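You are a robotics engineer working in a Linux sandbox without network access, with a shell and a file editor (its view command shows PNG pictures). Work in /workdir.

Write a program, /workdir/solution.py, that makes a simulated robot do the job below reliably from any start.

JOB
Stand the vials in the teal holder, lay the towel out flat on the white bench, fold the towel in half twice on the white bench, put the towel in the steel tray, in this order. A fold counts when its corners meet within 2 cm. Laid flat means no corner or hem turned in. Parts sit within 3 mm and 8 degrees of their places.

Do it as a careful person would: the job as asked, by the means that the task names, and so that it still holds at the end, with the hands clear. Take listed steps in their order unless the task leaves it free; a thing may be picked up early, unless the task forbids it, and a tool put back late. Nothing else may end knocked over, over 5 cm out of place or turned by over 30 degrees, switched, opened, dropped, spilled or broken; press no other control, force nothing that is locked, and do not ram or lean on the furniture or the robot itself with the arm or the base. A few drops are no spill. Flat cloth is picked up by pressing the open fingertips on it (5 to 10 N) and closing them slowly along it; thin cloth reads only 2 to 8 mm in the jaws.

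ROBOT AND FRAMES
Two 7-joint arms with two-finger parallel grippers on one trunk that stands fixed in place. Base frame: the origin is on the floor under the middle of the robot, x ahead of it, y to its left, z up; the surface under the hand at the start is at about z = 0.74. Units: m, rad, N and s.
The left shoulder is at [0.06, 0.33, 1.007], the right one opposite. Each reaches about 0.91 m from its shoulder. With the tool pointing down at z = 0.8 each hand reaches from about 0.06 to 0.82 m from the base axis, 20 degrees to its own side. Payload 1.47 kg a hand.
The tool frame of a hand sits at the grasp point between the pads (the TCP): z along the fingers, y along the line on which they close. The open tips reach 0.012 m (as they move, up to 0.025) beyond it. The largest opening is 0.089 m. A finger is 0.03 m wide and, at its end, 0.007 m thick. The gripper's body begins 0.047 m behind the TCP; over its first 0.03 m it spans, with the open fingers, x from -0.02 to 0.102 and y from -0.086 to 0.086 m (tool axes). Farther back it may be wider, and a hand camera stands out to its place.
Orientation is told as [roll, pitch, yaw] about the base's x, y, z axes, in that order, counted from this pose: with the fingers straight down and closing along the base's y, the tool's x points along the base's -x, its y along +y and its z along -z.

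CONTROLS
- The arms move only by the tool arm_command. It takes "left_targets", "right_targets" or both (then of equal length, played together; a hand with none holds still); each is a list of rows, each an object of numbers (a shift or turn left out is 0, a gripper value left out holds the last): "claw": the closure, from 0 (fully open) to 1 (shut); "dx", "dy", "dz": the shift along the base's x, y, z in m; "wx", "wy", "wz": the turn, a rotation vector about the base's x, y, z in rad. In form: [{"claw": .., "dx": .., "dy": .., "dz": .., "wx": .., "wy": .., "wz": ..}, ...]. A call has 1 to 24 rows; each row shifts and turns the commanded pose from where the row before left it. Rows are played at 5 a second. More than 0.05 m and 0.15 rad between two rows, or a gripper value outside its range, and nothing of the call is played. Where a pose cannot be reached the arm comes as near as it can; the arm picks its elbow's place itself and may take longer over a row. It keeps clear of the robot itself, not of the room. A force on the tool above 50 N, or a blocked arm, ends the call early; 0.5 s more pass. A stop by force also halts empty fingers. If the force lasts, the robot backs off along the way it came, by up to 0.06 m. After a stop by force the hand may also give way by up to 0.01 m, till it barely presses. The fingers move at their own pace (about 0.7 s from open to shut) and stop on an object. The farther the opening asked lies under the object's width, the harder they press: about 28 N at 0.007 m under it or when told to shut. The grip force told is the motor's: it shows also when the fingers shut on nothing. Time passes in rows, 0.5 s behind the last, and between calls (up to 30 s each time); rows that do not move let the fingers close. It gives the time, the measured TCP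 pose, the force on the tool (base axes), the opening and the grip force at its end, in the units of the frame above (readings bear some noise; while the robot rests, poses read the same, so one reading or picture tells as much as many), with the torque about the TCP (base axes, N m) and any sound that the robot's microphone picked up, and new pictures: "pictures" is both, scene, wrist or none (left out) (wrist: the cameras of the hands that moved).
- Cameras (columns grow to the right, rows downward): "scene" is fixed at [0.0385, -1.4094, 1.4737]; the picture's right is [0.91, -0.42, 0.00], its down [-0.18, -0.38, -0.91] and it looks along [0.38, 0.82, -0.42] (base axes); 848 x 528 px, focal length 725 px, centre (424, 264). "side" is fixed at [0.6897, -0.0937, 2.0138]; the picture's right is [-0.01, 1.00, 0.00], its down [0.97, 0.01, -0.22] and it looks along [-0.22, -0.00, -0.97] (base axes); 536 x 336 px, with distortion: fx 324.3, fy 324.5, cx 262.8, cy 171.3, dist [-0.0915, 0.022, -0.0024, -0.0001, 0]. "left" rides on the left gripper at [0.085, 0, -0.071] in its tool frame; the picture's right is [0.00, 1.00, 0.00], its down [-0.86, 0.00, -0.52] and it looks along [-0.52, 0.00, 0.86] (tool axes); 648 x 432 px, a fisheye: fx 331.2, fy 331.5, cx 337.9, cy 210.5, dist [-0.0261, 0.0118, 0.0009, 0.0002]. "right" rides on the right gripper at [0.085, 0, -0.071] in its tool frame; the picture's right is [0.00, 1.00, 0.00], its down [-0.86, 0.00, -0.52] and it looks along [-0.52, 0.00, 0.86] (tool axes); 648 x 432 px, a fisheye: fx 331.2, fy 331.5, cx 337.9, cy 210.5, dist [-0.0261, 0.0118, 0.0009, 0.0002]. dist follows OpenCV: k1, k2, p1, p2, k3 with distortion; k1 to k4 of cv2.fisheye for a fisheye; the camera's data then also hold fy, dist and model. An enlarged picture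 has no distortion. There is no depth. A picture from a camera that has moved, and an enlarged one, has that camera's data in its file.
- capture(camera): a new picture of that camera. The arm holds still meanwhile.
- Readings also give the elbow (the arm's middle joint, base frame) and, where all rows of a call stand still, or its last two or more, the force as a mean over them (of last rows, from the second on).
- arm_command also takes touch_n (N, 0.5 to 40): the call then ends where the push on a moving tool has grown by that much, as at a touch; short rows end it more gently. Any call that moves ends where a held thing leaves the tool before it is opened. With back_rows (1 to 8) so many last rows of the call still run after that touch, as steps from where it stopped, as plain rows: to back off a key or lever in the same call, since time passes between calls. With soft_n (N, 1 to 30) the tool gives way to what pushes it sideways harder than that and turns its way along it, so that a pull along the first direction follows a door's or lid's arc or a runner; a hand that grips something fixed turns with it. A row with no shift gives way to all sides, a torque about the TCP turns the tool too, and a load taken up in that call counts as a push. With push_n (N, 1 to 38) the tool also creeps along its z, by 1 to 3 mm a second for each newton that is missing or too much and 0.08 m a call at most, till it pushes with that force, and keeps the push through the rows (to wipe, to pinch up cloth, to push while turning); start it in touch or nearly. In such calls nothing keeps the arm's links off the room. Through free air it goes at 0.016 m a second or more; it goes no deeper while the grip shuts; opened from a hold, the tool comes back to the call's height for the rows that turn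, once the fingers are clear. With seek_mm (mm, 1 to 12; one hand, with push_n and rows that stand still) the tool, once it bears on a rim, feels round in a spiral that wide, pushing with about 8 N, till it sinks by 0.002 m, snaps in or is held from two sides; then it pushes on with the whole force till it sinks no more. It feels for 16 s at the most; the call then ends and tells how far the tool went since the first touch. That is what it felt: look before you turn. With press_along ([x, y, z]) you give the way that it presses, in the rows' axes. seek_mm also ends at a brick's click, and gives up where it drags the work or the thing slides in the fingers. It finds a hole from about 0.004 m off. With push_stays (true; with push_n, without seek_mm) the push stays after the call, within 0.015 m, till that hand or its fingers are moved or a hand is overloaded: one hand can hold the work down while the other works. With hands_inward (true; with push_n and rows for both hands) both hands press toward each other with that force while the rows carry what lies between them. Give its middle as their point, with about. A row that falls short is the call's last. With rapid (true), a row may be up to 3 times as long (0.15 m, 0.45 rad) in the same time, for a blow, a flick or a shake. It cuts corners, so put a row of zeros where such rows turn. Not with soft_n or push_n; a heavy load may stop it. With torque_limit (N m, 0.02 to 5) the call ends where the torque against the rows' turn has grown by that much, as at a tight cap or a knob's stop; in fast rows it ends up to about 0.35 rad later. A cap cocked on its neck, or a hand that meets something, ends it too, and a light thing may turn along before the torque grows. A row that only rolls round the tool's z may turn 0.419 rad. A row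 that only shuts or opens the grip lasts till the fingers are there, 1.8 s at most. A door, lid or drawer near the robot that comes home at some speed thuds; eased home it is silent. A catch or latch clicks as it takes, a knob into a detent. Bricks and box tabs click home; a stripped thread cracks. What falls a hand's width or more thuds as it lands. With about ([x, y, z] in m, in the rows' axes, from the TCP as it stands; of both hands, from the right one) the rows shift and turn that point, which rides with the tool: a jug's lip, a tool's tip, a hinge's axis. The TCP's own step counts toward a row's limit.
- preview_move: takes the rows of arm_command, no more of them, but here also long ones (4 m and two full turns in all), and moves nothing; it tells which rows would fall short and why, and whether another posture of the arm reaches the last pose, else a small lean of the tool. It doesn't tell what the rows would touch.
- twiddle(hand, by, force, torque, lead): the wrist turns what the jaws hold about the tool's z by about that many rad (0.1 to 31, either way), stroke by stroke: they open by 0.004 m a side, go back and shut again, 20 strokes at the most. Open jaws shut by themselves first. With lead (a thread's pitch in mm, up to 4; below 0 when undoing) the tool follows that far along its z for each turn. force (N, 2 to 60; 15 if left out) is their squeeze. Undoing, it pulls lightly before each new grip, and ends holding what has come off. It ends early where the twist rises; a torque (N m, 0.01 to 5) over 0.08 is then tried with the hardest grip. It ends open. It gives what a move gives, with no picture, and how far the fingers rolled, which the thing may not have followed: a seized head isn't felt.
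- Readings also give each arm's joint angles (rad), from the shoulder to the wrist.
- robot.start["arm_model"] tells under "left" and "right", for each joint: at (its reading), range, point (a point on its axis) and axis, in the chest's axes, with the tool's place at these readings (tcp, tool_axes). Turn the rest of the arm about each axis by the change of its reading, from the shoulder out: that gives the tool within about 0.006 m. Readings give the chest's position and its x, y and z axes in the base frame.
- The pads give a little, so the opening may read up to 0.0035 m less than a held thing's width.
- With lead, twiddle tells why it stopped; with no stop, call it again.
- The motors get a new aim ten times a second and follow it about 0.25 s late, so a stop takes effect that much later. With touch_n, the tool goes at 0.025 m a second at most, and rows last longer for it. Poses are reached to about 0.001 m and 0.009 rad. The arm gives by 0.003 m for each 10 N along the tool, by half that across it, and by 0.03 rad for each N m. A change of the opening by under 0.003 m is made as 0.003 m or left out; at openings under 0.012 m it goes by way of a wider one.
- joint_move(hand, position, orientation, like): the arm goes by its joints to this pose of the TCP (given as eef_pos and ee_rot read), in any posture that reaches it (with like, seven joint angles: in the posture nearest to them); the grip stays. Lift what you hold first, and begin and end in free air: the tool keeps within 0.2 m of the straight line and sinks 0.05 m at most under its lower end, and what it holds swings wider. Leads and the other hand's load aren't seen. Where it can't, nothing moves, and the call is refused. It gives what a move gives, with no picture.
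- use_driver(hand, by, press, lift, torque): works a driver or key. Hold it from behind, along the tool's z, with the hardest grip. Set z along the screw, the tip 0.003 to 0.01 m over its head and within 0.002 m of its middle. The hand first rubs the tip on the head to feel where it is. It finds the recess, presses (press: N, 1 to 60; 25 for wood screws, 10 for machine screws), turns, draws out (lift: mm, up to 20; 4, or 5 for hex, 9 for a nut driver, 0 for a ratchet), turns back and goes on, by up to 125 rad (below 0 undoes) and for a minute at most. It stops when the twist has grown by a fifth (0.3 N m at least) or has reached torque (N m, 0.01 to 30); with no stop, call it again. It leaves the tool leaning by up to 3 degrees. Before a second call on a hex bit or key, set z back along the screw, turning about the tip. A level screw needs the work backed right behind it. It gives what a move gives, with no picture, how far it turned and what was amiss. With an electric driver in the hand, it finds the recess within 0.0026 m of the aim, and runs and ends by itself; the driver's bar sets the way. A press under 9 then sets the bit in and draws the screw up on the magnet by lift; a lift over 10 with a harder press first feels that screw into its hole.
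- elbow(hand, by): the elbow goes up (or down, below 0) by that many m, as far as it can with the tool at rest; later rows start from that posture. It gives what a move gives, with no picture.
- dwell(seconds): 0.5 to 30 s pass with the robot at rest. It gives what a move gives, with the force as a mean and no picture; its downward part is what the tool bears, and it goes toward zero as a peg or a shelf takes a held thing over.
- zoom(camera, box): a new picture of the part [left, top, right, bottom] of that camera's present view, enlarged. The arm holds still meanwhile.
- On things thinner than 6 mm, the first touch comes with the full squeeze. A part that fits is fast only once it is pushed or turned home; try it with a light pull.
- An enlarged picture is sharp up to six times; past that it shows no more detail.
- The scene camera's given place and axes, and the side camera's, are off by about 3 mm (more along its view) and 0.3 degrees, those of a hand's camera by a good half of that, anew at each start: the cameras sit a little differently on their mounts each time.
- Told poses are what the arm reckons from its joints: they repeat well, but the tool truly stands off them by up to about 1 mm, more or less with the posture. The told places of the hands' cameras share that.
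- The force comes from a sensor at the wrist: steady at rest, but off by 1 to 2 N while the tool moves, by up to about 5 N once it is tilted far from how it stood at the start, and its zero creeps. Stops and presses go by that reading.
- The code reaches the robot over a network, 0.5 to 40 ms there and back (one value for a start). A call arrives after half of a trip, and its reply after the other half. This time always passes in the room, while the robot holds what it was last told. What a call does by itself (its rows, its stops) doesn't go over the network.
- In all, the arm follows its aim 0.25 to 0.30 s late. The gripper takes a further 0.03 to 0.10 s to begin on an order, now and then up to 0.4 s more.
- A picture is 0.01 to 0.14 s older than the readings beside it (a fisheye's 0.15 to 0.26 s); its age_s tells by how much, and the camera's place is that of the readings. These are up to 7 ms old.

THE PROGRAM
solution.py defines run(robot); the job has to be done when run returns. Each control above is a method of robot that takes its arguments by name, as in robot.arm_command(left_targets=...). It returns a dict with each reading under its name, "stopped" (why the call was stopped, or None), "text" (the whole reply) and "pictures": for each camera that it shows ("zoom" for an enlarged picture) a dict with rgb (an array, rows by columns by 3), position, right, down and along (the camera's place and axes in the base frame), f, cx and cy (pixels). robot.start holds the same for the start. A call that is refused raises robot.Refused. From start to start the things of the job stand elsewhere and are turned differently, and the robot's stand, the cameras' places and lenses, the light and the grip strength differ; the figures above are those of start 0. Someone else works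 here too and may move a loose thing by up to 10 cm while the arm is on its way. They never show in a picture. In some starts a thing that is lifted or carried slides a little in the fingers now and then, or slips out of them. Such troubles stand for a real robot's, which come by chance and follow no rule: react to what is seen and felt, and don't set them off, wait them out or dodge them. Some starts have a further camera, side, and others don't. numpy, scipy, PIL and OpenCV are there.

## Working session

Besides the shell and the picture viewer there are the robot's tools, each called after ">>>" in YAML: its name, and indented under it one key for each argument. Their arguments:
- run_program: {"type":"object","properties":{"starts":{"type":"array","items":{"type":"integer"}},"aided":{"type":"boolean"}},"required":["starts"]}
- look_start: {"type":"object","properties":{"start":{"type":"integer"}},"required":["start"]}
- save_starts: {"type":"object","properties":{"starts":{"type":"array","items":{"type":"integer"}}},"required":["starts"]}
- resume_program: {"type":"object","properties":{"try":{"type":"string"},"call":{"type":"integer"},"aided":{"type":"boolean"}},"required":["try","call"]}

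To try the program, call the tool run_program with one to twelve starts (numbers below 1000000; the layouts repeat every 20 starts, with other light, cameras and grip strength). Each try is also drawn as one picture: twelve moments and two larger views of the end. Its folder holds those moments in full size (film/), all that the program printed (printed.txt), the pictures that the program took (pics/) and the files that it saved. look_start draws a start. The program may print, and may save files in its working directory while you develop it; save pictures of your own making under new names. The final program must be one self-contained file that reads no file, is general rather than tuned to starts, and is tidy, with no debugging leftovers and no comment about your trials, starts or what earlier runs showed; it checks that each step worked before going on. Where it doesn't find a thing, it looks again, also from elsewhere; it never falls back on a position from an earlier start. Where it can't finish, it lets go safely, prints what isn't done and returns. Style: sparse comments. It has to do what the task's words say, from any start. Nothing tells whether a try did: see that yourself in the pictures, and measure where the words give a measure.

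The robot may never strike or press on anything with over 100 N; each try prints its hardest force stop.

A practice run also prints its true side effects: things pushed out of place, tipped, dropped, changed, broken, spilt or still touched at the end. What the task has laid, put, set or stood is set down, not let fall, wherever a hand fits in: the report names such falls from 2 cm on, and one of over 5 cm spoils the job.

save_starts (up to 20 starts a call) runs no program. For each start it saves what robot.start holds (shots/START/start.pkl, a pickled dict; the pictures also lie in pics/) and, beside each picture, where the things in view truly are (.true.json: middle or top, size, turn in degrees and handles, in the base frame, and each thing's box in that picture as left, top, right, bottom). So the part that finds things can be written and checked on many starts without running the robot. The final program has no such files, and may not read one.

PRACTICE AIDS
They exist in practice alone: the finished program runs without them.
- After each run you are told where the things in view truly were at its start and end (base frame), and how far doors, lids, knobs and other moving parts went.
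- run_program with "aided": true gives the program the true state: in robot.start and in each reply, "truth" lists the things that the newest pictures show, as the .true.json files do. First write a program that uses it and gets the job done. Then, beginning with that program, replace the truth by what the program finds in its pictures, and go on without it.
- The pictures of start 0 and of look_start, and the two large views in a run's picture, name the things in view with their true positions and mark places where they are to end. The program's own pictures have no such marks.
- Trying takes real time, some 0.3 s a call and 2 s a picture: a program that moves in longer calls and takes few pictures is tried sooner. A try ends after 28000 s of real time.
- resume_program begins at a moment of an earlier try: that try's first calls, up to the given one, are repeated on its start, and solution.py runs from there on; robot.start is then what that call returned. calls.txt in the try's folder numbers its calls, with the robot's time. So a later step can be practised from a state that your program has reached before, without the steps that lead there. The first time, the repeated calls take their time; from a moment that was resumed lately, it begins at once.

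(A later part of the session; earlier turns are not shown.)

```bash
cd /workdir && cat src/a_core.py src/b_view.py
```

```text
"""Stands the vials in the holder, then spreads the towel, folds it twice and lays it in the tray."""
import itertools
from collections import namedtuple

import cv2
import numpy as np
from scipy.spatial.transform import Rotation

HANDS = ("left", "right")
SIDE = {"left": 1.0, "right": -1.0}
OTHER = {"left": "right", "right": "left"}
FINGERS_DOWN = np.diag([-1.0, 1.0, -1.0])
UP = np.array([0.0, 0.0, 1.0])
AHEAD, LEFTWARD = np.eye(2)
UPRIGHT = np.zeros(2)
FULL_OPEN = 0.089
GIVE = 0.0003
STRETCH_LIMIT = 0.632

BENCH_Z = 0.74
CLOTH_Z = BENCH_Z + 0.002
TRAVEL_Z = BENCH_Z + 0.12
LOOK_Z = BENCH_Z + 0.40
VIAL_LENGTH = 0.06
CAP_RADIUS = 0.007
CAP_TOP_Z = BENCH_Z + 0.064
CAP_GRIP = 0.018
HOLDER_TOP_Z = BENCH_Z + 0.023
HOLDER_HALF = np.array([0.066, 0.018])
HOLE_RADIUS = 0.0066
RACK_HALF = np.array([0.076, 0.018])
HOLDER_TO_TRAY = 0.143
TRAY_HALF = 0.125
TRAY_FLOOR_Z = BENCH_Z + 0.004
TRAY_RIM_Z = BENCH_Z + 0.04
TOWEL = 0.358
HANGING = TOWEL / 2 - 0.015
FOLD_SLACK = 0.011

# lean: the way the fingers point from straight down, as a level vector whose length is the angle
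Pose = namedtuple("Pose", "p yaw lean width", defaults=(UPRIGHT, None))


class Failed(Exception):
    pass


class Box(namedtuple("Box", "centre axis half")):
    """A level rectangle."""

    def local(self, xy):
        return (xy - self.centre) @ np.array([self.axis, across(self.axis)]).T

    def point(self, u, v):
        return self.centre + u * self.axis + v * across(self.axis)

    def gap(self, xy):
        return (abs(self.local(xy)) - self.half).max(-1)

    def corners(self):
        return np.array([self.point(u * self.half[0], v * self.half[1]) for u, v in ((1, 1), (-1, 1), (-1, -1), (1, -1))])


def norm(v):
    return float(np.linalg.norm(v))


def unit(v):
    return np.asarray(v, float) / max(norm(v), 1e-9)


def heading(v):
    return float(np.arctan2(v[1], v[0]))


def along(angle):
    return np.array([np.cos(angle), np.sin(angle)])


def across(v):
    return np.array([-v[1], v[0]])


def turned(v, angle):
    return np.cos(angle) * v + np.sin(angle) * across(v)


def wrap(angle, period=2 * np.pi):
    return (angle + period / 2) % period - period / 2


def at(xy, z):
    return np.array([xy[0], xy[1], z], float)


def leaning(lean):
    return Rotation.from_rotvec([lean[1], -lean[0], 0.0]).as_matrix()


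def tool_axes(yaw, lean):
    return leaning(lean) @ Rotation.from_rotvec(yaw * UP).as_matrix() @ FINGERS_DOWN


def tip_reach(width):
    """How far the fingertips stand beyond the TCP; the fingers swing on 55 mm links."""
    return np.sqrt(0.055 ** 2 - (width / 2 - 0.009) ** 2) - 0.03


def tips_at(point, yaw, lean=UPRIGHT, width=0.0):
    return Pose(point - tip_reach(width) * tool_axes(yaw, lean)[:, 2], yaw, lean, width)


def tips_over(xy, height, yaw, lean, width):
    """A pose in which the lowest edge of the fingertips is that high over the bench."""
    drop = abs(tool_axes(yaw, lean)[2, :2]) @ [0.01, width / 2 + 0.004]
    return tips_at(at(xy, BENCH_Z + height + drop), yaw, lean, width)


def shoulder(hand):
    return np.array([0.06, 0.33 * SIDE[hand], 1.007])


def azimuth(hand, p):
    return heading(p[:2] - shoulder(hand)[:2])


def wrist_turn(hand, p, yaw):
    """The last joint's angle from its stop; it is free from about 0.1 to 6.2 rad."""
    return SIDE[hand] * (yaw - azimuth(hand, p))


def within_wrist(hand, p, yaw, margin=0.3):
    return azimuth(hand, p) + SIDE[hand] * np.clip(wrist_turn(hand, p, yaw), margin, 2 * np.pi - margin)


def yaw_for(hand, p, camera_side):
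    """The yaw within the wrist's range that puts the hand's camera on that side."""
    return azimuth(hand, p) + SIDE[hand] * (wrist_turn(hand, p, heading(-camera_side)) % (2 * np.pi))


def stretch(hand, pose):
    """The distance from shoulder to wrist that a pose needs."""
    down = tool_axes(pose.yaw, pose.lean)[:, 2]
    flange = pose.p - 0.247 * down - shoulder(hand)
    axial = flange @ down
    return float(np.hypot(axial, norm(flange - axial * down) - 0.076))


def lean_to_reach(hand, tips, wanted=UPRIGHT):
    """A wanted lean, with as much outward lean added as the fingertips need to get to a point."""
    for angle in np.arange(0.0, 1.15, 0.02):
        lean = wanted + angle * along(azimuth(hand, tips))
        if stretch(hand, tips_at(tips, 0.0, lean)) < STRETCH_LIMIT:
            break
    return lean


class Arms:
    """Moves both hands through absolute poses and keeps the latest readings."""

    def __init__(self, robot):
        self.robot = robot
        self.state = robot.start
        self.aim = {hand: self.measured(hand) for hand in HANDS}

    def position(self, hand):
        return np.array(self.state[hand + "_eef_pos"], float)

    def axes(self, hand):
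        return Rotation.from_euler("xyz", self.state[hand + "_ee_rot"]).as_matrix() @ FINGERS_DOWN

    def tips(self, hand):
        return self.position(hand) + tip_reach(self.width(hand)) * self.axes(hand)[:, 2]

    def force(self, hand):
        return np.array(self.state[hand + "_force"], float)

    def width(self, hand):
        return self.state[hand + "_grip_width"]

    def joints(self, hand):
        return self.state[hand + "_joint angles"]

    def measured(self, hand):
        p, axes = self.position(hand), self.axes(hand)
        lean = unit(axes[:2, 2]) * np.arccos(np.clip(-axes[2, 2], -1, 1))
        yaw = heading(-leaning(lean).T @ axes[:, 0])
        wrist = azimuth(hand, p) + SIDE[hand] * (self.joints(hand)[6] + np.pi)
        return Pose(p - GIVE * self.force(hand)[2] * UP, wrist + wrap(yaw - wrist), lean)

    def rows(self, paths, step):
        """Cuts paths of equally many poses into rows that the hands play together."""
        rows = {hand: [] for hand in paths}
        last = {hand: self.aim[hand] for hand in paths}
        for goals in zip(*paths.values()):
            legs = [(last[hand], goal) for hand, goal in zip(paths, goals)]
            turn = 0.145 if any(norm(b.p - a.p) + norm(a.lean) + norm(b.lean) for a, b in legs) else 0.41
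            need = max(max(norm(b.p - a.p) / step, (abs(b.yaw - a.yaw) + norm(b.lean - a.lean)) / turn) for a, b in legs)
            count = max(1, int(np.ceil(need - 1e-6)))
            for hand, (a, b) in zip(paths, legs):
                axes = [tool_axes(a.yaw + t * (b.yaw - a.yaw), a.lean + t * (b.lean - a.lean))
                        for t in np.linspace(0, 1, count + 1)]
                for old, new in zip(axes, axes[1:]):
                    values = np.r_[(b.p - a.p) / count, Rotation.from_matrix(new @ old.T).as_rotvec()]
                    rows[hand].append(dict(zip(("dx", "dy", "dz", "wx", "wy", "wz"), map(float, values))))
                if b.width is not None:
                    rows[hand][-count]["claw"] = float(np.clip(1 - b.width / FULL_OPEN, 0, 1))
                last[hand] = b
        return rows

    def go(self, paths, step=0.045, **options):
        """Plays a pose or a list of poses for each hand; tells whether they were played to the end."""
        paths = {hand: [path] if isinstance(path, Pose) else path for hand, path in paths.items()}
        rows = self.rows(paths, step)
        for i in range(0, len(next(iter(rows.values()))), 24):
            targets = {hand + "_targets": r[i:i + 24] for hand, r in rows.items()}
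            self.state = self.robot.arm_command(**targets, **options)
            cut = bool(self.state["stopped"]) or "out of reach" in self.state["text"]
            if cut:
                break
        for hand, path in paths.items():
            lost = cut or "push_n" in options or norm(path[-1].p - self.position(hand)) > 0.012
            self.aim[hand] = self.measured(hand) if lost else path[-1]._replace(width=None)
        return not cut

    def shifted(self, hand, by=(0, 0, 0), width=None):
        return self.aim[hand]._replace(p=self.aim[hand].p + by, width=width)

    def swing(self, hand, pose):
        """Goes by the joints, to a plain posture; the shoulder joints drift against each other otherwise."""
        joints = self.joints(hand)
        like = [-SIDE[hand] * azimuth(hand, pose.p), 0.0, 0.0, joints[3], 0.0, joints[5],
                wrist_turn(hand, pose.p, pose.yaw) - np.pi]
        angles = Rotation.from_matrix(tool_axes(pose.yaw, pose.lean) @ FINGERS_DOWN).as_euler("xyz")
        try:
            self.state = self.robot.joint_move(hand=hand, position=pose.p.tolist(), orientation=angles.tolist(),
                                               like=[float(q) for q in like])
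        except self.robot.Refused:
            return
        self.aim[hand] = self.measured(hand)

    def rise(self, z, hands=HANDS):
        low = [hand for hand in hands if self.aim[hand].p[2] < z - 0.01]
        if low:
            self.go({hand: self.shifted(hand, (z - self.aim[hand].p[2]) * UP) for hand in low})

    def roll(self, yaws):
        """Makes the larger part of a long turn on the spot, where the wrist is quickest."""
        paths = {}
        for hand, yaw in yaws.items():
            aim = self.aim[hand]._replace(lean=UPRIGHT)
            yaw = within_wrist(hand, aim.p, yaw, 0.7)
            if abs(yaw - aim.yaw) > 1.2:
                paths[hand] = [aim, aim._replace(yaw=yaw)]
        if paths:
            self.go(paths)

    def park(self, poses):
        """Takes empty hands up to poses high over the bench and well apart."""
        self.rise(TRAVEL_Z, list(poses))
        far = {hand: pose for hand, pose in poses.items() if abs(pose.yaw - self.aim[hand].yaw) > 2.0}
        if far:
            self.go({hand: pose._replace(lean=UPRIGHT, yaw=self.aim[hand].yaw + azimuth(hand, pose.p) - azimuth(hand, self.aim[hand].p))
                     if hand in far else pose for hand, pose in poses.items()})
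            self.roll({hand: pose.yaw for hand, pose in far.items()})
        self.go({hand: [pose, pose] for hand, pose in poses.items()})
        for hand, pose in poses.items():
            if abs(self.joints(hand)[2]) > 0.9 or norm(self.aim[hand].p - pose.p) > 0.02:
                self.swing(hand, pose)

    def sync(self, hands=HANDS):
        """Reckons the next move from where the hands are, not from where they were sent."""
        for hand in hands:
            self.aim[hand] = self.measured(hand)

    def look(self, camera):
        return View(self.robot.capture(camera=camera)["pictures"][camera])

    def zoom(self, camera, box):
        return View(self.robot.zoom(camera=camera, box=[int(v) for v in box])["pictures"]["zoom"])


class View:
    """A picture with its camera model and its pixels sorted by colour."""

    def __init__(self, picture):
        self.origin = np.array(picture["position"], float)
        self.axes = np.array([picture[k] for k in ("right", "down", "along")], float)
        self.focal = np.array([picture["f"], picture.get("fy", picture["f"])], float)
        self.centre = np.array([picture["cx"], picture["cy"]], float)
        self.model = picture.get("model")
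        self.dist = np.array(picture.get("dist", np.zeros(5)), float)

        rgb = cv2.GaussianBlur(np.asarray(picture["rgb"], np.float32), (0, 0), 0.7)
        pixels = rgb[::4, ::4].reshape(-1, 3)
        grey = pixels[(pixels.min(1) > 0.72 * pixels.max(1)) & (pixels.min(1) > 60)]
        white = np.median(grey[grey.sum(1) >= np.median(grey.sum(1))], 0) if len(grey) > 50 else 190.0
        rgb /= white
        r, g, b = np.log(rgb + 0.06).transpose(2, 0, 1)
        hue = np.degrees(np.arctan2(b - g, g - r))
        chroma = np.hypot(b - g, g - r)
        self.level = rgb.mean(2)
        self.green = (chroma > 0.15) & (hue > -42) & (hue < -3) & (rgb[..., 1] > 0.05)
        self.teal = (chroma > 0.2) & (hue > 1) & (hue < 30)
        self.purple = (chroma > 0.27) & (hue > 95) & (hue < 135)
        self.grey = chroma < 0.15
        black = cv2.medianBlur(np.uint8(self.grey & (self.level < 0.3)), 5) > 0
        self.clear = ~grown(shrunk(black, 4), 8)
        self.clear[int(0.92 * len(rgb)):] = False

    def project(self, points):
        c = (np.asarray(points, float) - self.origin) @ self.axes.T
        xy = c[..., :2] / np.maximum(c[..., 2:], 1e-4)
        r2 = (xy ** 2).sum(-1, keepdims=True)
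        k = self.dist
        if self.model == "fisheye":
            r = np.sqrt(r2) + 1e-9
            t = np.arctan(r)
            xy = xy * t * np.polyval([k[3], k[2], k[1], k[0], 1.0], t * t) / r
        elif self.model:
            r2 = np.minimum(r2, 2.0)
            shear = 2 * (xy @ [k[3], k[2]])[..., None]
            xy = xy * (np.polyval([k[4], k[1], k[0], 1.0], r2) + shear) + r2 * [k[3], k[2]]
        return xy * self.focal + self.centre

    def rays(self, pixels):
        xy = ((np.asarray(pixels, float) - self.centre) / self.focal).reshape(-1, 1, 2)
        if self.model == "fisheye":
            xy = cv2.fisheye.undistortPoints(xy, np.eye(3), self.dist)
        elif self.model:
            xy = cv2.undistortPoints(xy, np.eye(3), self.dist)
        rays = np.c_[xy[:, 0], np.ones(len(xy))] @ self.axes
        rays /= np.linalg.norm(rays, axis=1, keepdims=True)
        return rays.reshape(np.shape(pixels)[:-1] + (3,))

    def on_plane(self, pixels, z):
        rays = self.rays(pixels)
        return self.origin[:2] + rays[..., :2] * (z - self.origin[2]) / np.minimum(rays[..., 2:], -1e-3)

    def sample(self, image, xy, z, outside=0.0):
        """An image's values at a grid of level points."""
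        points = np.concatenate([xy, np.full(xy.shape[:-1] + (1,), z)], -1)
        pixels = np.clip(self.project(points), -9, 9999).astype(np.float32)
        return cv2.remap(image.astype(np.float32), pixels, None, cv2.INTER_LINEAR, borderValue=outside)

    def outlines(self, mask, z):
        """The outlines of a mask's patches, cast on a level plane, the largest first."""
        contours = cv2.findContours(mask.astype(np.uint8), cv2.RETR_EXTERNAL, cv2.CHAIN_APPROX_NONE)[0]
        cast = [self.on_plane(c[:, 0], z) for c in contours if len(c) > 5]
        return sorted((o for o in cast if in_work_area(o.mean(0))), key=area, reverse=True)


def grown(mask, cells):
    return cv2.dilate(np.uint8(mask), np.ones((2 * cells + 1,) * 2, np.uint8)) > 0


def shrunk(mask, cells):
    return ~grown(~mask, cells)


def in_work_area(xy):
    return 0.12 < xy[0] < 0.95 and abs(xy[1]) < 0.75


def area(outline):
    return cv2.contourArea(np.float32(outline))


def grid(centre, axis, half, cell):
    """Level points round a centre; the first index runs along the axis, the second across it."""
    u, v = (np.arange(-round(h / cell), round(h / cell) + 1) * cell for h in half)
    return centre + u[:, None, None] * axis + v[None, :, None] * across(axis)
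```

```bash
cd /workdir && cat src/c_find.py src/e_job.py
```

```text
def box_round(points):
    centre, size, angle = cv2.minAreaRect(np.float32(points))
    axis, half = along(np.radians(angle)), np.array(size) / 2
    return Box(np.array(centre), axis, half) if half[0] > half[1] else Box(np.array(centre), across(axis), half[::-1])


def nearest(points, target, within=np.inf):
    best = min(points, key=lambda p: norm(p - target), default=None)
    return best if best is not None and norm(best - target) < within else None


def steepest(views, xy):
    return min(views, key=lambda view: norm(view.origin[:2] - xy) / (view.origin[2] - BENCH_Z))


def find_caps(view):
    """The axes of upright vials. A cap's far edge belongs to its top, its near edge to its side."""
    caps = []
    for outline in view.outlines(view.purple, CAP_TOP_Z):
        away = unit(outline.mean(0) - view.origin[:2])
        u, v = outline @ away, outline @ across(away)
        radius = np.ptp(v) / 2
        if 0.6 * CAP_RADIUS < radius < 1.5 * CAP_RADIUS and np.ptp(u) > 1.5 * radius:
            caps.append((u.max() - radius) * away + (v.min() + radius) * across(away))
    return caps


def find_holder(view):
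    for outline in view.outlines(view.teal, HOLDER_TOP_Z):
        cells = grid(box_round(outline).centre, along(0.0), (0.1, 0.1), 0.001)
        solid = np.minimum(view.sample(view.teal, cells, HOLDER_TOP_Z), view.sample(view.teal, cells, BENCH_Z + 0.008)) > 0.5
        if solid.sum() > 2000:
            box = box_round(cells[solid])
            if (abs(box.half - HOLDER_HALF) < 0.009).all():
                return box._replace(half=HOLDER_HALF)
    return None


def find_holes(view, near, half=0.09, cell=0.0005):
    """The holder's empty holes: rings that are darker inside than outside all the way round."""
    cells = grid(near, along(0.0), (half, half), cell)
    shade = np.log(view.sample(view.level, cells, HOLDER_TOP_Z) + 0.03)
    teal = view.sample(view.teal, cells, HOLDER_TOP_Z)
    offsets = grid(np.zeros(2), along(0.0), (0.012, 0.012), cell)
    radius = np.linalg.norm(offsets, axis=2)

    def ring(image, inner, outer):
        kernel = np.float32((radius >= inner) & (radius < outer))
        return cv2.filter2D(image, -1, kernel / kernel.sum())

    shade = np.maximum(shade, ring(shade, 0.008, 0.011) - 0.3)
    score = ring(shade, HOLE_RADIUS, HOLE_RADIUS + 0.002) - ring(shade, HOLE_RADIUS - 0.002, HOLE_RADIUS)
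    score[(ring(teal, 0.008, 0.011) < 0.85) | (ring(teal, 0.0, HOLE_RADIUS) < 0.3)] = 0
    peaks = (score > 0.1) & (score == cv2.dilate(score, np.ones((41, 41), np.uint8)))
    return list(cells[peaks])


def find_tray(view, holder, known):
    """The tray hangs on one of the holder's long sides: the one where three rims show."""
    def rims(tray):
        contrast = []
        for out in (tray.axis, across(tray.axis), -across(tray.axis)):
            strip = grid(tray.centre + TRAY_HALF * out, out, (0.02, 0.09), 0.001)
            contrast.append(np.median(np.ptp(view.sample(view.level, strip, TRAY_RIM_Z - 0.01), axis=0)))
        floor = grid(tray.centre, tray.axis, (0.09, 0.09), 0.01)
        return np.minimum(contrast, 0.2).sum() * view.sample(view.grey, floor, TRAY_FLOOR_Z).mean()

    sides = across(holder.axis), -across(holder.axis)
    trays = [Box(holder.centre + HOLDER_TO_TRAY * side, side, np.full(2, TRAY_HALF)) for side in sides]
    return max(trays, key=(lambda tray: tray.axis @ known.axis) if known else rims)


CELL = 0.002
PLAN = grid(np.array([0.56, 0.0]), along(0.0), (0.44, 0.72), CELL)
Corner = namedtuple("Corner", "p out angle")


def on_plan(image, xy):
    index = np.clip(np.rint((xy - PLAN[0, 0]) / CELL).astype(int), 0, np.array(image.shape) - 1)
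    return image[index[..., 0], index[..., 1]]


def mosaic(views, masks, z):
    """Masks of several views on one plan of the bench, and which part of the plan was seen."""
    total = weight = 0.0
    for view, mask in zip(views, masks):
        cast = view.sample(np.dstack([mask & view.clear, view.clear]), PLAN, z)
        nearness = (((PLAN - view.origin[:2]) ** 2).sum(2) + 0.05) ** -3
        total, weight = total + nearness * cast[..., 0], weight + nearness * cast[..., 1]
    return total > 0.5 * weight, weight > 0


class Cloth:
    """The towel's outline from above, anticlockwise."""

    def __init__(self, outline, whole):
        self.outline, self.whole = outline, whole
        self.box = box_round(outline)
        self.share = area(outline) / TOWEL ** 2
        self.quad = self.fit_quad()
        self.sides = np.linalg.norm(np.roll(self.quad, -1, 0) - self.quad, axis=1)
        self.missing = np.array([np.linalg.norm(outline - p, axis=1).min() for p in self.quad])

    def fit_quad(self):
        """The corners in which lines through the four edges meet."""
        corners, lines = self.box.corners(), []
        self.ragged = 0.0
        for a, b in zip(corners, np.roll(corners, -1, 0)):
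            u, v = Box(a, unit(b - a), None).local(self.outline).T
            edge = (abs(u / norm(b - a) - 0.5) < 0.38) & (v < 0.5 * self.box.half.min())
            slope, offset = np.polyfit(u[edge], v[edge], 1) if edge.sum() > 9 else (0.0, 0.0)
            self.ragged = max(self.ragged, np.max(abs(v - slope * u - offset)[edge], initial=0.0))
            normal = across(unit(b - a)) - np.clip(slope, -0.4, 0.4) * unit(b - a)
            lines.append(np.r_[normal, normal @ a + offset])
        pairs = np.stack([np.roll(lines, 1, 0), lines], 1)
        return np.linalg.solve(pairs[..., :2], pairs[..., 2:])[..., 0]

    def misfit(self, length, width):
        """How far the outline is from a rectangle of that size."""
        sides = min(abs(self.sides - size * 2).max() for size in ([length, width], [width, length]))
        return max(sides, self.ragged, self.missing.max() - 0.004)

    def edge(self, out):
        """The two ends of the edge that faces that way."""
        i = np.argmax((self.quad + np.roll(self.quad, -1, 0)) @ out)
        return self.quad[i], self.quad[(i + 1) % 4]

    def corners(self):
        """The outline's sharp outer points."""
        before, after = (np.roll(self.outline, k, 0) - self.outline for k in (13, -13))
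        angles = (np.arctan2(before[:, 1], before[:, 0]) - np.arctan2(after[:, 1], after[:, 0])) % (2 * np.pi)
        found = []
        for i in np.argsort(angles):
            if angles[i] > 2.6:
                break
            if all(norm(self.outline[i] - c.p) > 0.035 for c in found):
                body = self.outline[np.linalg.norm(self.outline - self.outline[i], axis=1) < 0.045]
                found.append(Corner(self.outline[i], unit(self.outline[i] - body.mean(0)), angles[i]))
        return found


def find_towel(views, z=CLOTH_Z):
    green, seen = mosaic(views, [view.green for view in views], z)
    green = cv2.medianBlur(np.uint8(shrunk(grown(green, 1), 1)), 3)
    contour = max(cv2.findContours(green, cv2.RETR_EXTERNAL, cv2.CHAIN_APPROX_NONE)[0], key=cv2.contourArea, default=None)
    if contour is None or cv2.contourArea(contour) * CELL ** 2 < 0.06 * TOWEL ** 2:
        return None
    outline = PLAN[contour[:, 0, 1], contour[:, 0, 0]]
    if cv2.contourArea(np.float32(outline), True) < 0:
        outline = outline[::-1]
    tangents = np.roll(outline, -2, 0) - np.roll(outline, 2, 0)
    outline = outline + tangents[:, ::-1] * [0.15, -0.15]
    return Cloth(outline, on_plan(shrunk(seen, 3), outline).mean() > 0.98)


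def find_clutter(views):
    """Where the plan shows anything but bare bench top or towel: things, edges, the seam to the next bench."""
    def marked(view):
        level = np.uint8(np.clip(view.level * 170, 0, 255))
        marks = ~view.grey | (view.level < 0.4) | (level < 0.85 * cv2.medianBlur(level, 15))
        return grown(marks, 1) & ~grown(shrunk(view.green, 2) | ~view.clear, 16)

    clutter, seen = mosaic(views, [marked(view) for view in views], BENCH_Z)
    return clutter | ~seen


def find_edge(view, middle, out, half_length, reach=0.035):
    """How far beyond a point the towel ends along a direction; None if its edge does not show there."""
    strip = grid(middle, out, (reach, half_length), 0.0005)
    green, clear = np.moveaxis(view.sample(np.dstack([view.green, view.clear]), strip, CLOTH_Z), 2, 0)
    balance = np.cumsum((2 * green - 1) * clear, axis=0)
    shows = (balance.max(0) > 10) & (balance.max(0) - balance[-1] > 10)
    return np.median(balance.argmax(0)[shows] + 1) * 0.0005 - reach if shows.mean() > 0.5 else None


def find_corner(view, corner, out, outer):
    """A square corner seen from close by, where the edges facing out and outer meet."""
    shifts = [find_edge(view, corner - 0.03 * b, a, 0.015) for a, b in ((out, outer), (outer, out))]
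    return None if None in shifts else corner + shifts[0] * out + shifts[1] * outer


def find_middle(view, middle, outer):
    """The middle of a full-length edge seen from close by; None if the edge has moved along itself."""
    ends = [find_edge(view, middle - 0.02 * outer + TOWEL / 2 * way, way, 0.012) for way in (across(outer), -across(outer))]
    depth = find_edge(view, middle, outer, 0.03)
    print('middle', ends, depth)
    ends = [end for end in ends if end is not None]
    if depth is None or not ends or not -0.02 < min(ends) <= max(ends) < 0.013:
        return None
    return middle + depth * outer


def find_tip(view, tip, out):
    cells = grid(tip, out, (0.03, 0.02), 0.001)
    points = cells[shrunk(view.sample(view.green, cells, CLOTH_Z + 0.003) > 0.5, 1)]
    if len(points) < 60:
        return None
    depth = (points - tip) @ out
    end = points[depth > depth.max() - 0.015].mean(0)
    return end + (depth.max() + 0.002 - (end - tip) @ out) * out if depth.max() < 0.025 else None


class Bench:
    """What the hands' cameras have seen of the workplace."""

    LOOKOUTS = ((0.30, 0.22), (0.48, 0.16), (0.42, 0.45))

    def __init__(self, arms):
        self.arms = arms
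        self.views = []
        self.holder = self.tray = self.rack = None

    @staticmethod
    def lookout(hand, xy):
        p = at(xy, LOOK_Z)
        yaw = SIDE[hand] * max(0.0, SIDE[hand] * azimuth(hand, p) + 0.3)
        return Pose(p, yaw, -0.15 * along(yaw), 0.016)

    def surveys(self):
        """Yields both hands' views from one lookout after another."""
        for x, y in self.LOOKOUTS:
            self.arms.park({hand: self.lookout(hand, (x, SIDE[hand] * y)) for hand in HANDS})
            self.views = [self.arms.look(hand) for hand in HANDS]
            self.note_holder(self.views)
            yield self.views

    def stand_aside(self, hand):
        self.arms.park({hand: self.lookout(hand, (0.38, SIDE[hand] * 0.62))})

    def note_holder(self, views):
        found = {view: find_holder(view) for view in views}
        views = [view for view in views if found[view]]
        if views:
            view = steepest(views, found[views[0]].centre)
            self.holder, self.tray = found[view], find_tray(view, found[view], self.tray)
        return bool(views)


class Vials:
    """Takes the vials to the holder one by one."""

    OPEN = 0.036

    def __init__(self, arms, bench):
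        self.arms, self.bench = arms, bench
        self.total = 0

    def run(self):
        for _ in range(7):
            loose, holes, housed = self.take_stock()
            print('stock', loose, holes, housed)
            if not loose:
                if housed < max(self.total, 1):
                    raise Failed("a vial is nowhere to be seen")
                return
            if not holes:
                raise Failed("the holder has no free hole")
            loose.sort(key=lambda cap: norm(cap - self.bench.holder.centre))
            holes.sort(key=lambda hole: -norm(hole - loose[0]))
            hand = min(HANDS, key=lambda h: max(norm(p - shoulder(h)[:2]) for p in loose + holes))
            self.bench.stand_aside(OTHER[hand])
            for i, (cap, hole) in enumerate(zip(loose, holes)):
                foot_z = self.clear_height(cap, hole, loose[i + 1:] + self.housed)
                if not (self.pick(hand, cap, foot_z) and self.place(hand, hole, foot_z)):
                    break
        raise Failed("the vials would not all go into the holder")

    def take_stock(self):
        """The vials outside the holder, its free holes, and how many vials stand in it."""
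        bench = self.bench
        for views in bench.surveys():
            if bench.holder is None:
                continue
            seen = sorted(((norm(cap - view.origin[:2]), cap) for view in views for cap in find_caps(view)), key=lambda s: s[0])
            caps = []
            for _, cap in seen:
                if nearest(caps, cap, 0.03) is None:
                    caps.append(cap)
            loose = [cap for cap in caps if bench.holder.gap(cap) > -0.005]
            holes = find_holes(steepest(views, bench.holder.centre), bench.holder.centre)
            if bench.rack is None and loose:
                axis = box_round(loose).axis if len(loose) > 1 else along(np.pi / 2)
                bench.rack = Box(np.mean(loose, 0), axis, RACK_HALF)
            self.total = max(self.total, len(caps))
            if bool(loose) == bool(holes):
                break
        if bench.holder is None:
            raise Failed("the teal holder is nowhere to be seen")
        self.housed = [cap for cap in caps if bench.holder.gap(cap) <= -0.005]
        return loose, holes, len(caps) - len(loose)

    def clear_height(self, start, end, caps):
        """How high the vial's foot has to travel to pass over what is on the way."""
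        way = Box((start + end) / 2, unit(end - start), np.array([norm(end - start) / 2, 0.03]))
        cells = grid(*way, 0.005)
        towel = any(view.sample(view.green, cells, TRAY_RIM_Z).mean() > 0.003 for view in self.bench.views)
        return CAP_TOP_Z + 0.03 if towel or any(way.gap(cap) < 0 for cap in caps) else TRAY_RIM_Z + 0.012

    def pick(self, hand, cap, foot_z):
        arms = self.arms
        side = self.bench.rack.axis * np.sign(self.bench.rack.axis @ (cap - shoulder(hand)[:2]))
        yaw = yaw_for(hand, cap, side)
        for lean in np.arange(0.0, 0.6, 0.05)[:, None] * side:
            hover = tips_at(at(cap, CAP_TOP_Z + 0.05), yaw, lean, self.OPEN)
            if stretch(hand, hover) < STRETCH_LIMIT:
                break
        arms.go({hand: [hover._replace(p=hover.p - at(0.04 * side, -0.03)), hover, hover]})
        cap = nearest(find_caps(arms.look(hand)), cap, 0.02)
        print('cap', cap, lean)
        if cap is None:
            return False
        heights = (CAP_TOP_Z + 0.015, CAP_TOP_Z - CAP_GRIP)
        down = [tips_at(at(cap + 0.01 * lean, z), yaw, lean, 2 * CAP_RADIUS)._replace(width=self.OPEN) for z in heights]
        arms.sync([hand])
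        arms.go({hand: down}, step=0.02)
        arms.go({hand: arms.shifted(hand, width=0.0)})
        self.foot = arms.axes(hand).T @ (at(cap, CAP_TOP_Z - VIAL_LENGTH) - arms.position(hand)) * [1, 0, 1]
        self.home = cap
        if self.holding(hand):
            arms.go({hand: arms.shifted(hand, (foot_z - CAP_TOP_Z + VIAL_LENGTH) * UP)}, step=0.012)
        if not self.holding(hand):
            arms.go({hand: arms.shifted(hand, width=self.OPEN)})
            return False
        return True

    def holding(self, hand):
        return 0.008 < self.arms.width(hand) < 0.018

    def place(self, hand, hole, foot_z):
        arms, holder = self.arms, self.bench.holder
        held = arms.aim[hand]
        yaw = min((yaw_for(hand, hole, s * holder.axis) for s in (1, -1)), key=lambda y: abs(y - held.yaw))
        lean = norm(held.lean) * along(heading(held.lean) + yaw - held.yaw)

        def foot_at(xy, z):
            return Pose(at(xy, z) - tool_axes(yaw, lean) @ self.foot, yaw, lean)

        past = 0.02
        for _ in range(4):
            hover = foot_at(hole + past * along(yaw), foot_z)
            arms.rise(hover.p[2], [hand])
            arms.go({hand: [hover, hover]}, step=0.035)
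            if not self.holding(hand):
                return False
            found = nearest(find_holes(arms.look(hand), hole, 0.13), hole)
            print('hole', found)
            if found is not None and past > 0 and norm(found - hole) < 0.015:
                return self.insert(hand, foot_at(found, CAP_TOP_Z - VIAL_LENGTH))
            hole, past = (hole, -0.08) if found is None else (found, 0.02)
            foot_z = CAP_TOP_Z + 0.015
        raise Failed('moved')

    def insert(self, hand, seat):
        arms = self.arms

        def above(height):
            return seat._replace(p=seat.p + height * UP)

        arms.sync([hand])
        arms.go({hand: [above(arms.aim[hand].p[2] - seat.p[2]), above(0.03), above(0.03)]}, step=0.02)
        arms.sync([hand])
        for _ in range(3):
            arms.go({hand: [above(min(0.027, arms.aim[hand].p[2] - seat.p[2])), above(0.001)]}, step=0.003, touch_n=5.0)
            print('short', arms.position(hand) - seat.p)
            if arms.position(hand)[2] - seat.p[2] < 0.008:
                break
        else:
            arms.go({hand: [arms.aim[hand]] * 2}, push_n=6.0, seek_mm=5.0, press_along=[0, 0, -1])
        arms.go({hand: [arms.shifted(hand, width=self.OPEN), arms.shifted(hand, 0.06 * UP)]}, step=0.02)
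        return True
```

```bash
cd /workdir && cat dev/dbg.py dev/main_all.py dev/sum.py dev/packs.py dev/x3.py dev/xp.sh; ls runs | tail -30; ls runs/037_start280 | head -80
```

```text
import time as _time, json as _json
_L = []
def _log():
    if not _L: _L.append(open('log.txt', 'w', buffering=1))
    return _L[0]
say = print
def print(*a): say('  #', *a, file=_log())
class Spy:
    def __init__(s, robot):
        s._r = robot; s.start = robot.start; s.Refused = robot.Refused; s.n = 0; s.truth = robot.start.get('truth'); s.t0 = _time.time()
        if 'left_eef_pos' not in s.start:
            s.start = dict(s.start, **{k: v for k, v in robot.dwell(seconds=0.5).items() if k != 'pictures'}); s.n = 1
        s.log = _log(); s.pic = 0; s.limit = 1e9
    def towel(s):
        for t in s.truth or []:
            if t['name'] == 'towel': return t
    def corners(s): return np.array(s.towel()['own_corners'])
    def __getattr__(s, name):
        f = getattr(s._r, name)
        def g(**kw):
            if _time.time() - s.t0 > s.limit: raise Failed('dev time limit')
            t = _time.time(); r = f(**kw); s.n += 1
            if r.get('truth'): s.truth = r['truth']
            line = '%d %s %.0fs' % (s.n, name, _time.time() - t)
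            if 'clock' in r:
                line += ' t=%.1f' % r['clock']
                for h in HANDS:
                    if h + '_targets' in kw or name != 'arm_command':
                        line += ' %s n%d %s r%s F%s w%.4f g%.0f j7 %.2f' % (h[0].upper(), len(kw.get(h + '_targets', [])), r[h + '_eef_pos'], [round(v, 2) for v in r[h + '_ee_rot']], r[h + '_force'], r[h + '_grip_width'], r[h + '_grip_force'], r[h + '_joint angles'][6])
                line += ' ' + str({k: v for k, v in kw.items() if 'targets' not in k} or '')
                extra = [l for l in r['text'].split('\n') if not l.startswith(('left_', 'right_', 'chest', 'clock', 'left joints', 'right joints', 'stops so far'))]
                if extra: line += ' !! ' + ' | '.join(extra)[:300]
            else:
                line += ' ' + str({k: v for k, v in kw.items() if 'targets' not in k})
                if name == 'preview_move': line += r['text'][:400]
            for c, p in (r.get('pictures') or {}).items():
                import pickle
                q = dict(p); q['png'] = cv2.imencode('.png', q.pop('rgb'))[1]
                pickle.dump(dict(pic=q, truth=r.get('truth')), open('p%03d_%s.pkl' % (s.n, c), 'wb'))
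                tw = [t for t in r.get('truth') or [] if t['name'] == 'towel']
                if tw: line += ' %s open %s top %s' % (tw[0]['own_corners'], tw[0]['lies_open'], tw[0]['top_z'])
            s.log.write(line.replace(', ', ',') + '\n')
            return r
        return g

CYCLES = 4; ONCE = True; VARIANT = 9; FOLD_LEAN = 0.4; SWEEP = 0.0; PEEK = ()
def note(t):
    tw = t.arms.robot.towel()
    if tw:
        c = np.array(tw['own_corners']); d = [norm(c[i] - c[j]) for i in range(4) for j in range(i)]
        print('  TRUE n%d open %.2f top %.3f' % (t.arms.robot.n, tw['lies_open'], tw['top_z']), tw['own_corners'], 'd', (np.sort(d) * 1000).round().astype(int).tolist())
_scene = []
def peek(t, what):
    if what not in PEEK: return
    a = t.arms
    if what in ('hang', 'lying'):
        if not _scene: _scene.append(View(a.robot.start['pictures']['scene']) if 'scene' in (a.robot.start.get('pictures') or {}) else a.look('scene'))
        v = _scene[0]; p = (a.tips('left') + a.tips('right')) / 2; p[2] = (p[2] + .74) / 2
        R = max(0.15, 0.6 * norm(a.tips('left') - a.tips('right')), p[2] - .7)
        if what == 'lying': p = at(t.cloth.box.centre, .75); R = t.cloth.box.half.max() * 1.25
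        u = v.project(p); k = R * v.focal[0] / norm(p - v.origin)
        try: a.zoom('scene', [max(0, u[0] - 1.2 * k), max(0, u[1] - k), min(v.level.shape[1], u[0] + 1.2 * k), min(v.level.shape[0], u[1] + k)])
        except a.robot.Refused: pass
    if 'end' in PEEK:
        if not _scene: _scene.append(a.look('scene'))
        u = _scene[0].project(a.tips('right') - [0, 0, 0.005]); a.zoom('scene', [u[0] - 24, u[1] - 24, u[0] + 24, u[1] + 24])
        a.zoom('right', [338 - 60, 255 - 70, 338 + 60, 255 + 50])
    elif what not in ('hang', 'lying'):
        for h in HANDS: a.zoom(h, [338 - 150, 255 - 150, 338 + 150, 255 + 50])
    print('  peek', what, a.robot.n, [a.width(h) for h in HANDS]); note(t)

def setup(robot, ox=0.0, oy=0.0):
    """For resumed tries: the known furniture by hand."""
    np.set_printoptions(precision=4, suppress=True, legacy='1.25')
    r = Spy(robot); a = Arms(r); b = Bench(a); o = np.array([ox, oy])
    b.holder = Box(o + [.284, -.415], along(np.pi / 2), HOLDER_HALF); b.tray = Box(o + [.427, -.415], along(0), np.full(2, TRAY_HALF)); b.rack = Box(o + [.261, .195], along(np.pi / 2), RACK_HALF)
    t = Towel.__new__(Towel); t.arms = a; t.bench = b; t.cloth = None; t.shunned = []; t.fingers = Fingers(a); t.steps_done = 0; t.held_hem = -AHEAD
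    t.clutter = Box(o + [.543, -.105], along(0), np.array([.334, .489])).gap(PLAN) > 0
    return r, a, b, t

def run(robot):
    global DOUBLE_RIDGE, PEEK, VARIANT, FOLD_SLACK, CYCLES, ONCE
    PEEK = ('hang',); CYCLES = 6; ONCE = True
    np.set_printoptions(precision=4, suppress=True, legacy='1.25')
    h = int(np.asarray(robot.start['pictures']['scene']['rgb'], np.int64).sum())
    FOLD_SLACK = 0.02
    r = Spy(robot); a = Arms(r); b = Bench(a); r.limit = 1700
    try:
        Vials(a, b).run()
        Towel(a, b).run()
        print('DONE')
    except Failed as e:
        print('FAILED', e)
    except Exception:
        import traceback; print('FAILED crash', traceback.format_exc())
    print('real', _time.time() - r.t0)
# sum.py dirs : one line per run
import sys, re
for d in sys.argv[1:]:
    out = []; L = open(d + '/log.txt').read().split('\n'); last = ''
    for l in L:
        l = l.strip()
        if not l.startswith('#'):
            if 'out of reach' in l: out.append('REACH@' + l.split()[0])
            elif 'left the tool' in l: out.append('lost@' + l.split()[0])
            elif re.search('force.*stop|stopped.* N', l) and 'touch' not in l: out.append('F@' + l.split()[0])
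            continue
        l = l[2:].strip()
        if l.startswith('VARIANT'): out.append(l.replace('VARIANT ', 'V'))
        elif l.startswith('=='): out.append('|' + l[3:].replace('fold_', ''))
        elif l.startswith('cloth'): m = re.search(r'share (\S+).*missing \[(.*?)\]', l); last = '%.2f/m%d' % (float(m[1]), 1000 * max(map(float, m[2].split())))
        elif l.startswith('TRUE') and last:
            dd = eval(l.split(' d ')[1]); s = float(last[:4]); stage = [o for o in out if o[0] == '|']
            out.append(last + ('' if not stage or stage[-1] == '|spread' else '/D%d' % (dd[1] if s > 0.4 else dd[5]))); last = ''
        elif l.startswith('widths'): out.append('w' + ','.join('%.1f' % (1000 * w) for w in eval(l[7:])))
        elif l.startswith('take') and 'None' in l: out.append('unseen')
        elif l.startswith(('FAILED', 'DONE', 'NOTE')): out.append(l[:30].replace('NOTE ',''))
        elif l.startswith('real'): out.append('%ds' % float(l[5:]))
    print(d.split('start')[-1] + ':', ' '.join(out))
# packs.py dirs : outline measures against true corner offsets for folded states (order: bottom-outer, bottom-inner, top-inner, top-outer)
import sys, re, os, numpy as np
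for d in sys.argv[1:]:
    stage = '?'; last = None; w = ''; order = np.arange(4); flat = None; held = None
    try: L = open(d + '/log.txt').read().split('\n')
    except OSError: continue
    for l in L:
        l = l.strip()[2:].strip()
        if l.startswith('=='): stage = l[3:]
        elif l.startswith('widths'): w = ','.join('%.1f' % (1000 * x) for x in eval(l[7:]))
        elif l.startswith('cloth'): last = l
        elif l.startswith('TRUE'):
            c = np.array(eval(re.search(r'\[\[.*?\]\]', l)[0])) * 1000; dd = eval(l.split(' d ')[1])
            if stage == 'spread' and c[:, 2].max() > 1000: held = c[:, 2] > np.sort(c[:, 2])[1]
            if not last: continue
            m = re.search(r'ragged (\S+) sides \[(.*?)\] missing \[(.*?)\]', last); last = None
            if not m: continue
            s = np.array(m[2].split(), float) * 1000; ms = np.array(m[3].split(), float) * 1000
            if stage == 'fold_once' and held is not None:
                far = c[:, 0] > c[:, 0].mean(); order = np.argsort(np.where(far, 2 + held, 1 - held))
            if stage not in os.environ.get('ST', 'fold_again stow') or s.max() > (400 if stage == 'fold_once' else 230): continue
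            c = c[order]
            print(d.split('/')[-1].replace('_start', ':'), stage[-5:], 'w', w, 'sides', s.round().astype(int), 'rag %d' % (1000 * float(m[1])), 'miss %d' % ms.max(), 'D', dd[:2] if stage == 'fold_once' else dd[5],
                  str(np.array([c[0] - c[1], c[3] - c[2]]).round().astype(int).tolist() if stage == 'fold_once' else (c - np.r_[c[:, :2].mean(0), c[:, 2].min()]).round().astype(int).T.tolist()).replace(' ', ''))

def run(robot):
    r, a, b, t = setup(robot); f = t.fingers
    pinch = DOUBLE_RIDGE._replace(**PARAM)
    ends = {h: a.position(h)[:2] for h in HANDS}; ax = unit(ends['left'] - ends['right'])
    grips = line_grips({h: np.array(PTS[h]) for h in HANDS}, AHEAD, pinch); yaws = f.choose_yaws(grips, LEFTWARD)
    def z():
        for h in SEE: a.zoom(h, [338 - 100, 255 - 110, 338 + 100, 255 + 60])
    a.go({h: [f.over(h, g, yaws[h], k) for k in (0.05, 0.02, 0.009, 0.004, -0.0007)] for h, g in grips.items()})
    def press(n):
        for _ in range(4):
            ex = {h: a.force(h)[2] - n for h in HANDS}
            if max(map(abs, ex.values())) < 1.2: break
            a.go({h: a.shifted(h, ex[h] * 0.0005 * UP) for h in HANDS})
    press(pinch.press); z()
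    for s in STEPS:
        if s > 1: press(s); continue
        a.go({h: a.shifted(h, width=s) for h in HANDS}); z()
    for k in LIFTS:
        f.lift(HANDS, k) if k else a.go({h: a.shifted(h, width=0.0) for h in HANDS})
        z(); say(k, [a.width(h) for h in HANDS], r.corners().round(3).tolist())
#!/bin/bash
cd /workdir; echo "$1" > /tmp/q.py; cat dev/x3.py /tmp/p.py /tmp/q.py > /tmp/m.py; dev/build.sh /tmp/m.py | grep -v LOOKOUTS; true
029_start241
029_start242
029_start244
029_start245
029_start246
029_start247
029_start251
029_start255
029_start259
029_start263
029_start268
030_start228
031_start228
032_start228
033_start228
034_start228
035_start228
036_start228
037_start280
037_start281
037_start282
037_start284
037_start285
037_start286
037_start287
037_start291
037_start295
037_start299
037_start303
037_start308
calls.txt
film
film.png
log.txt
p002_left.pkl
p003_right.pkl
p007_right.pkl
p012_right.pkl
p017_right.pkl
p022_right.pkl
p027_right.pkl
p032_right.pkl
p037_left.pkl
p038_right.pkl
p043_left.pkl
p044_right.pkl
p047_left.pkl
p048_right.pkl
p059_zoom.pkl
p065_left.pkl
p066_right.pkl
p069_left.pkl
p070_right.pkl
p080_zoom.pkl
p087_left.pkl
p088_right.pkl
p091_left.pkl
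p092_right.pkl
p102_zoom.pkl
p107_left.pkl
p108_right.pkl
p110_left.pkl
p111_right.pkl
p120_zoom.pkl
p127_left.pkl
p128_right.pkl
p130_left.pkl
p131_right.pkl
p141_zoom.pkl
p142_right.pkl
p147_left.pkl
p148_right.pkl
pics
printed.txt
solution.py
```

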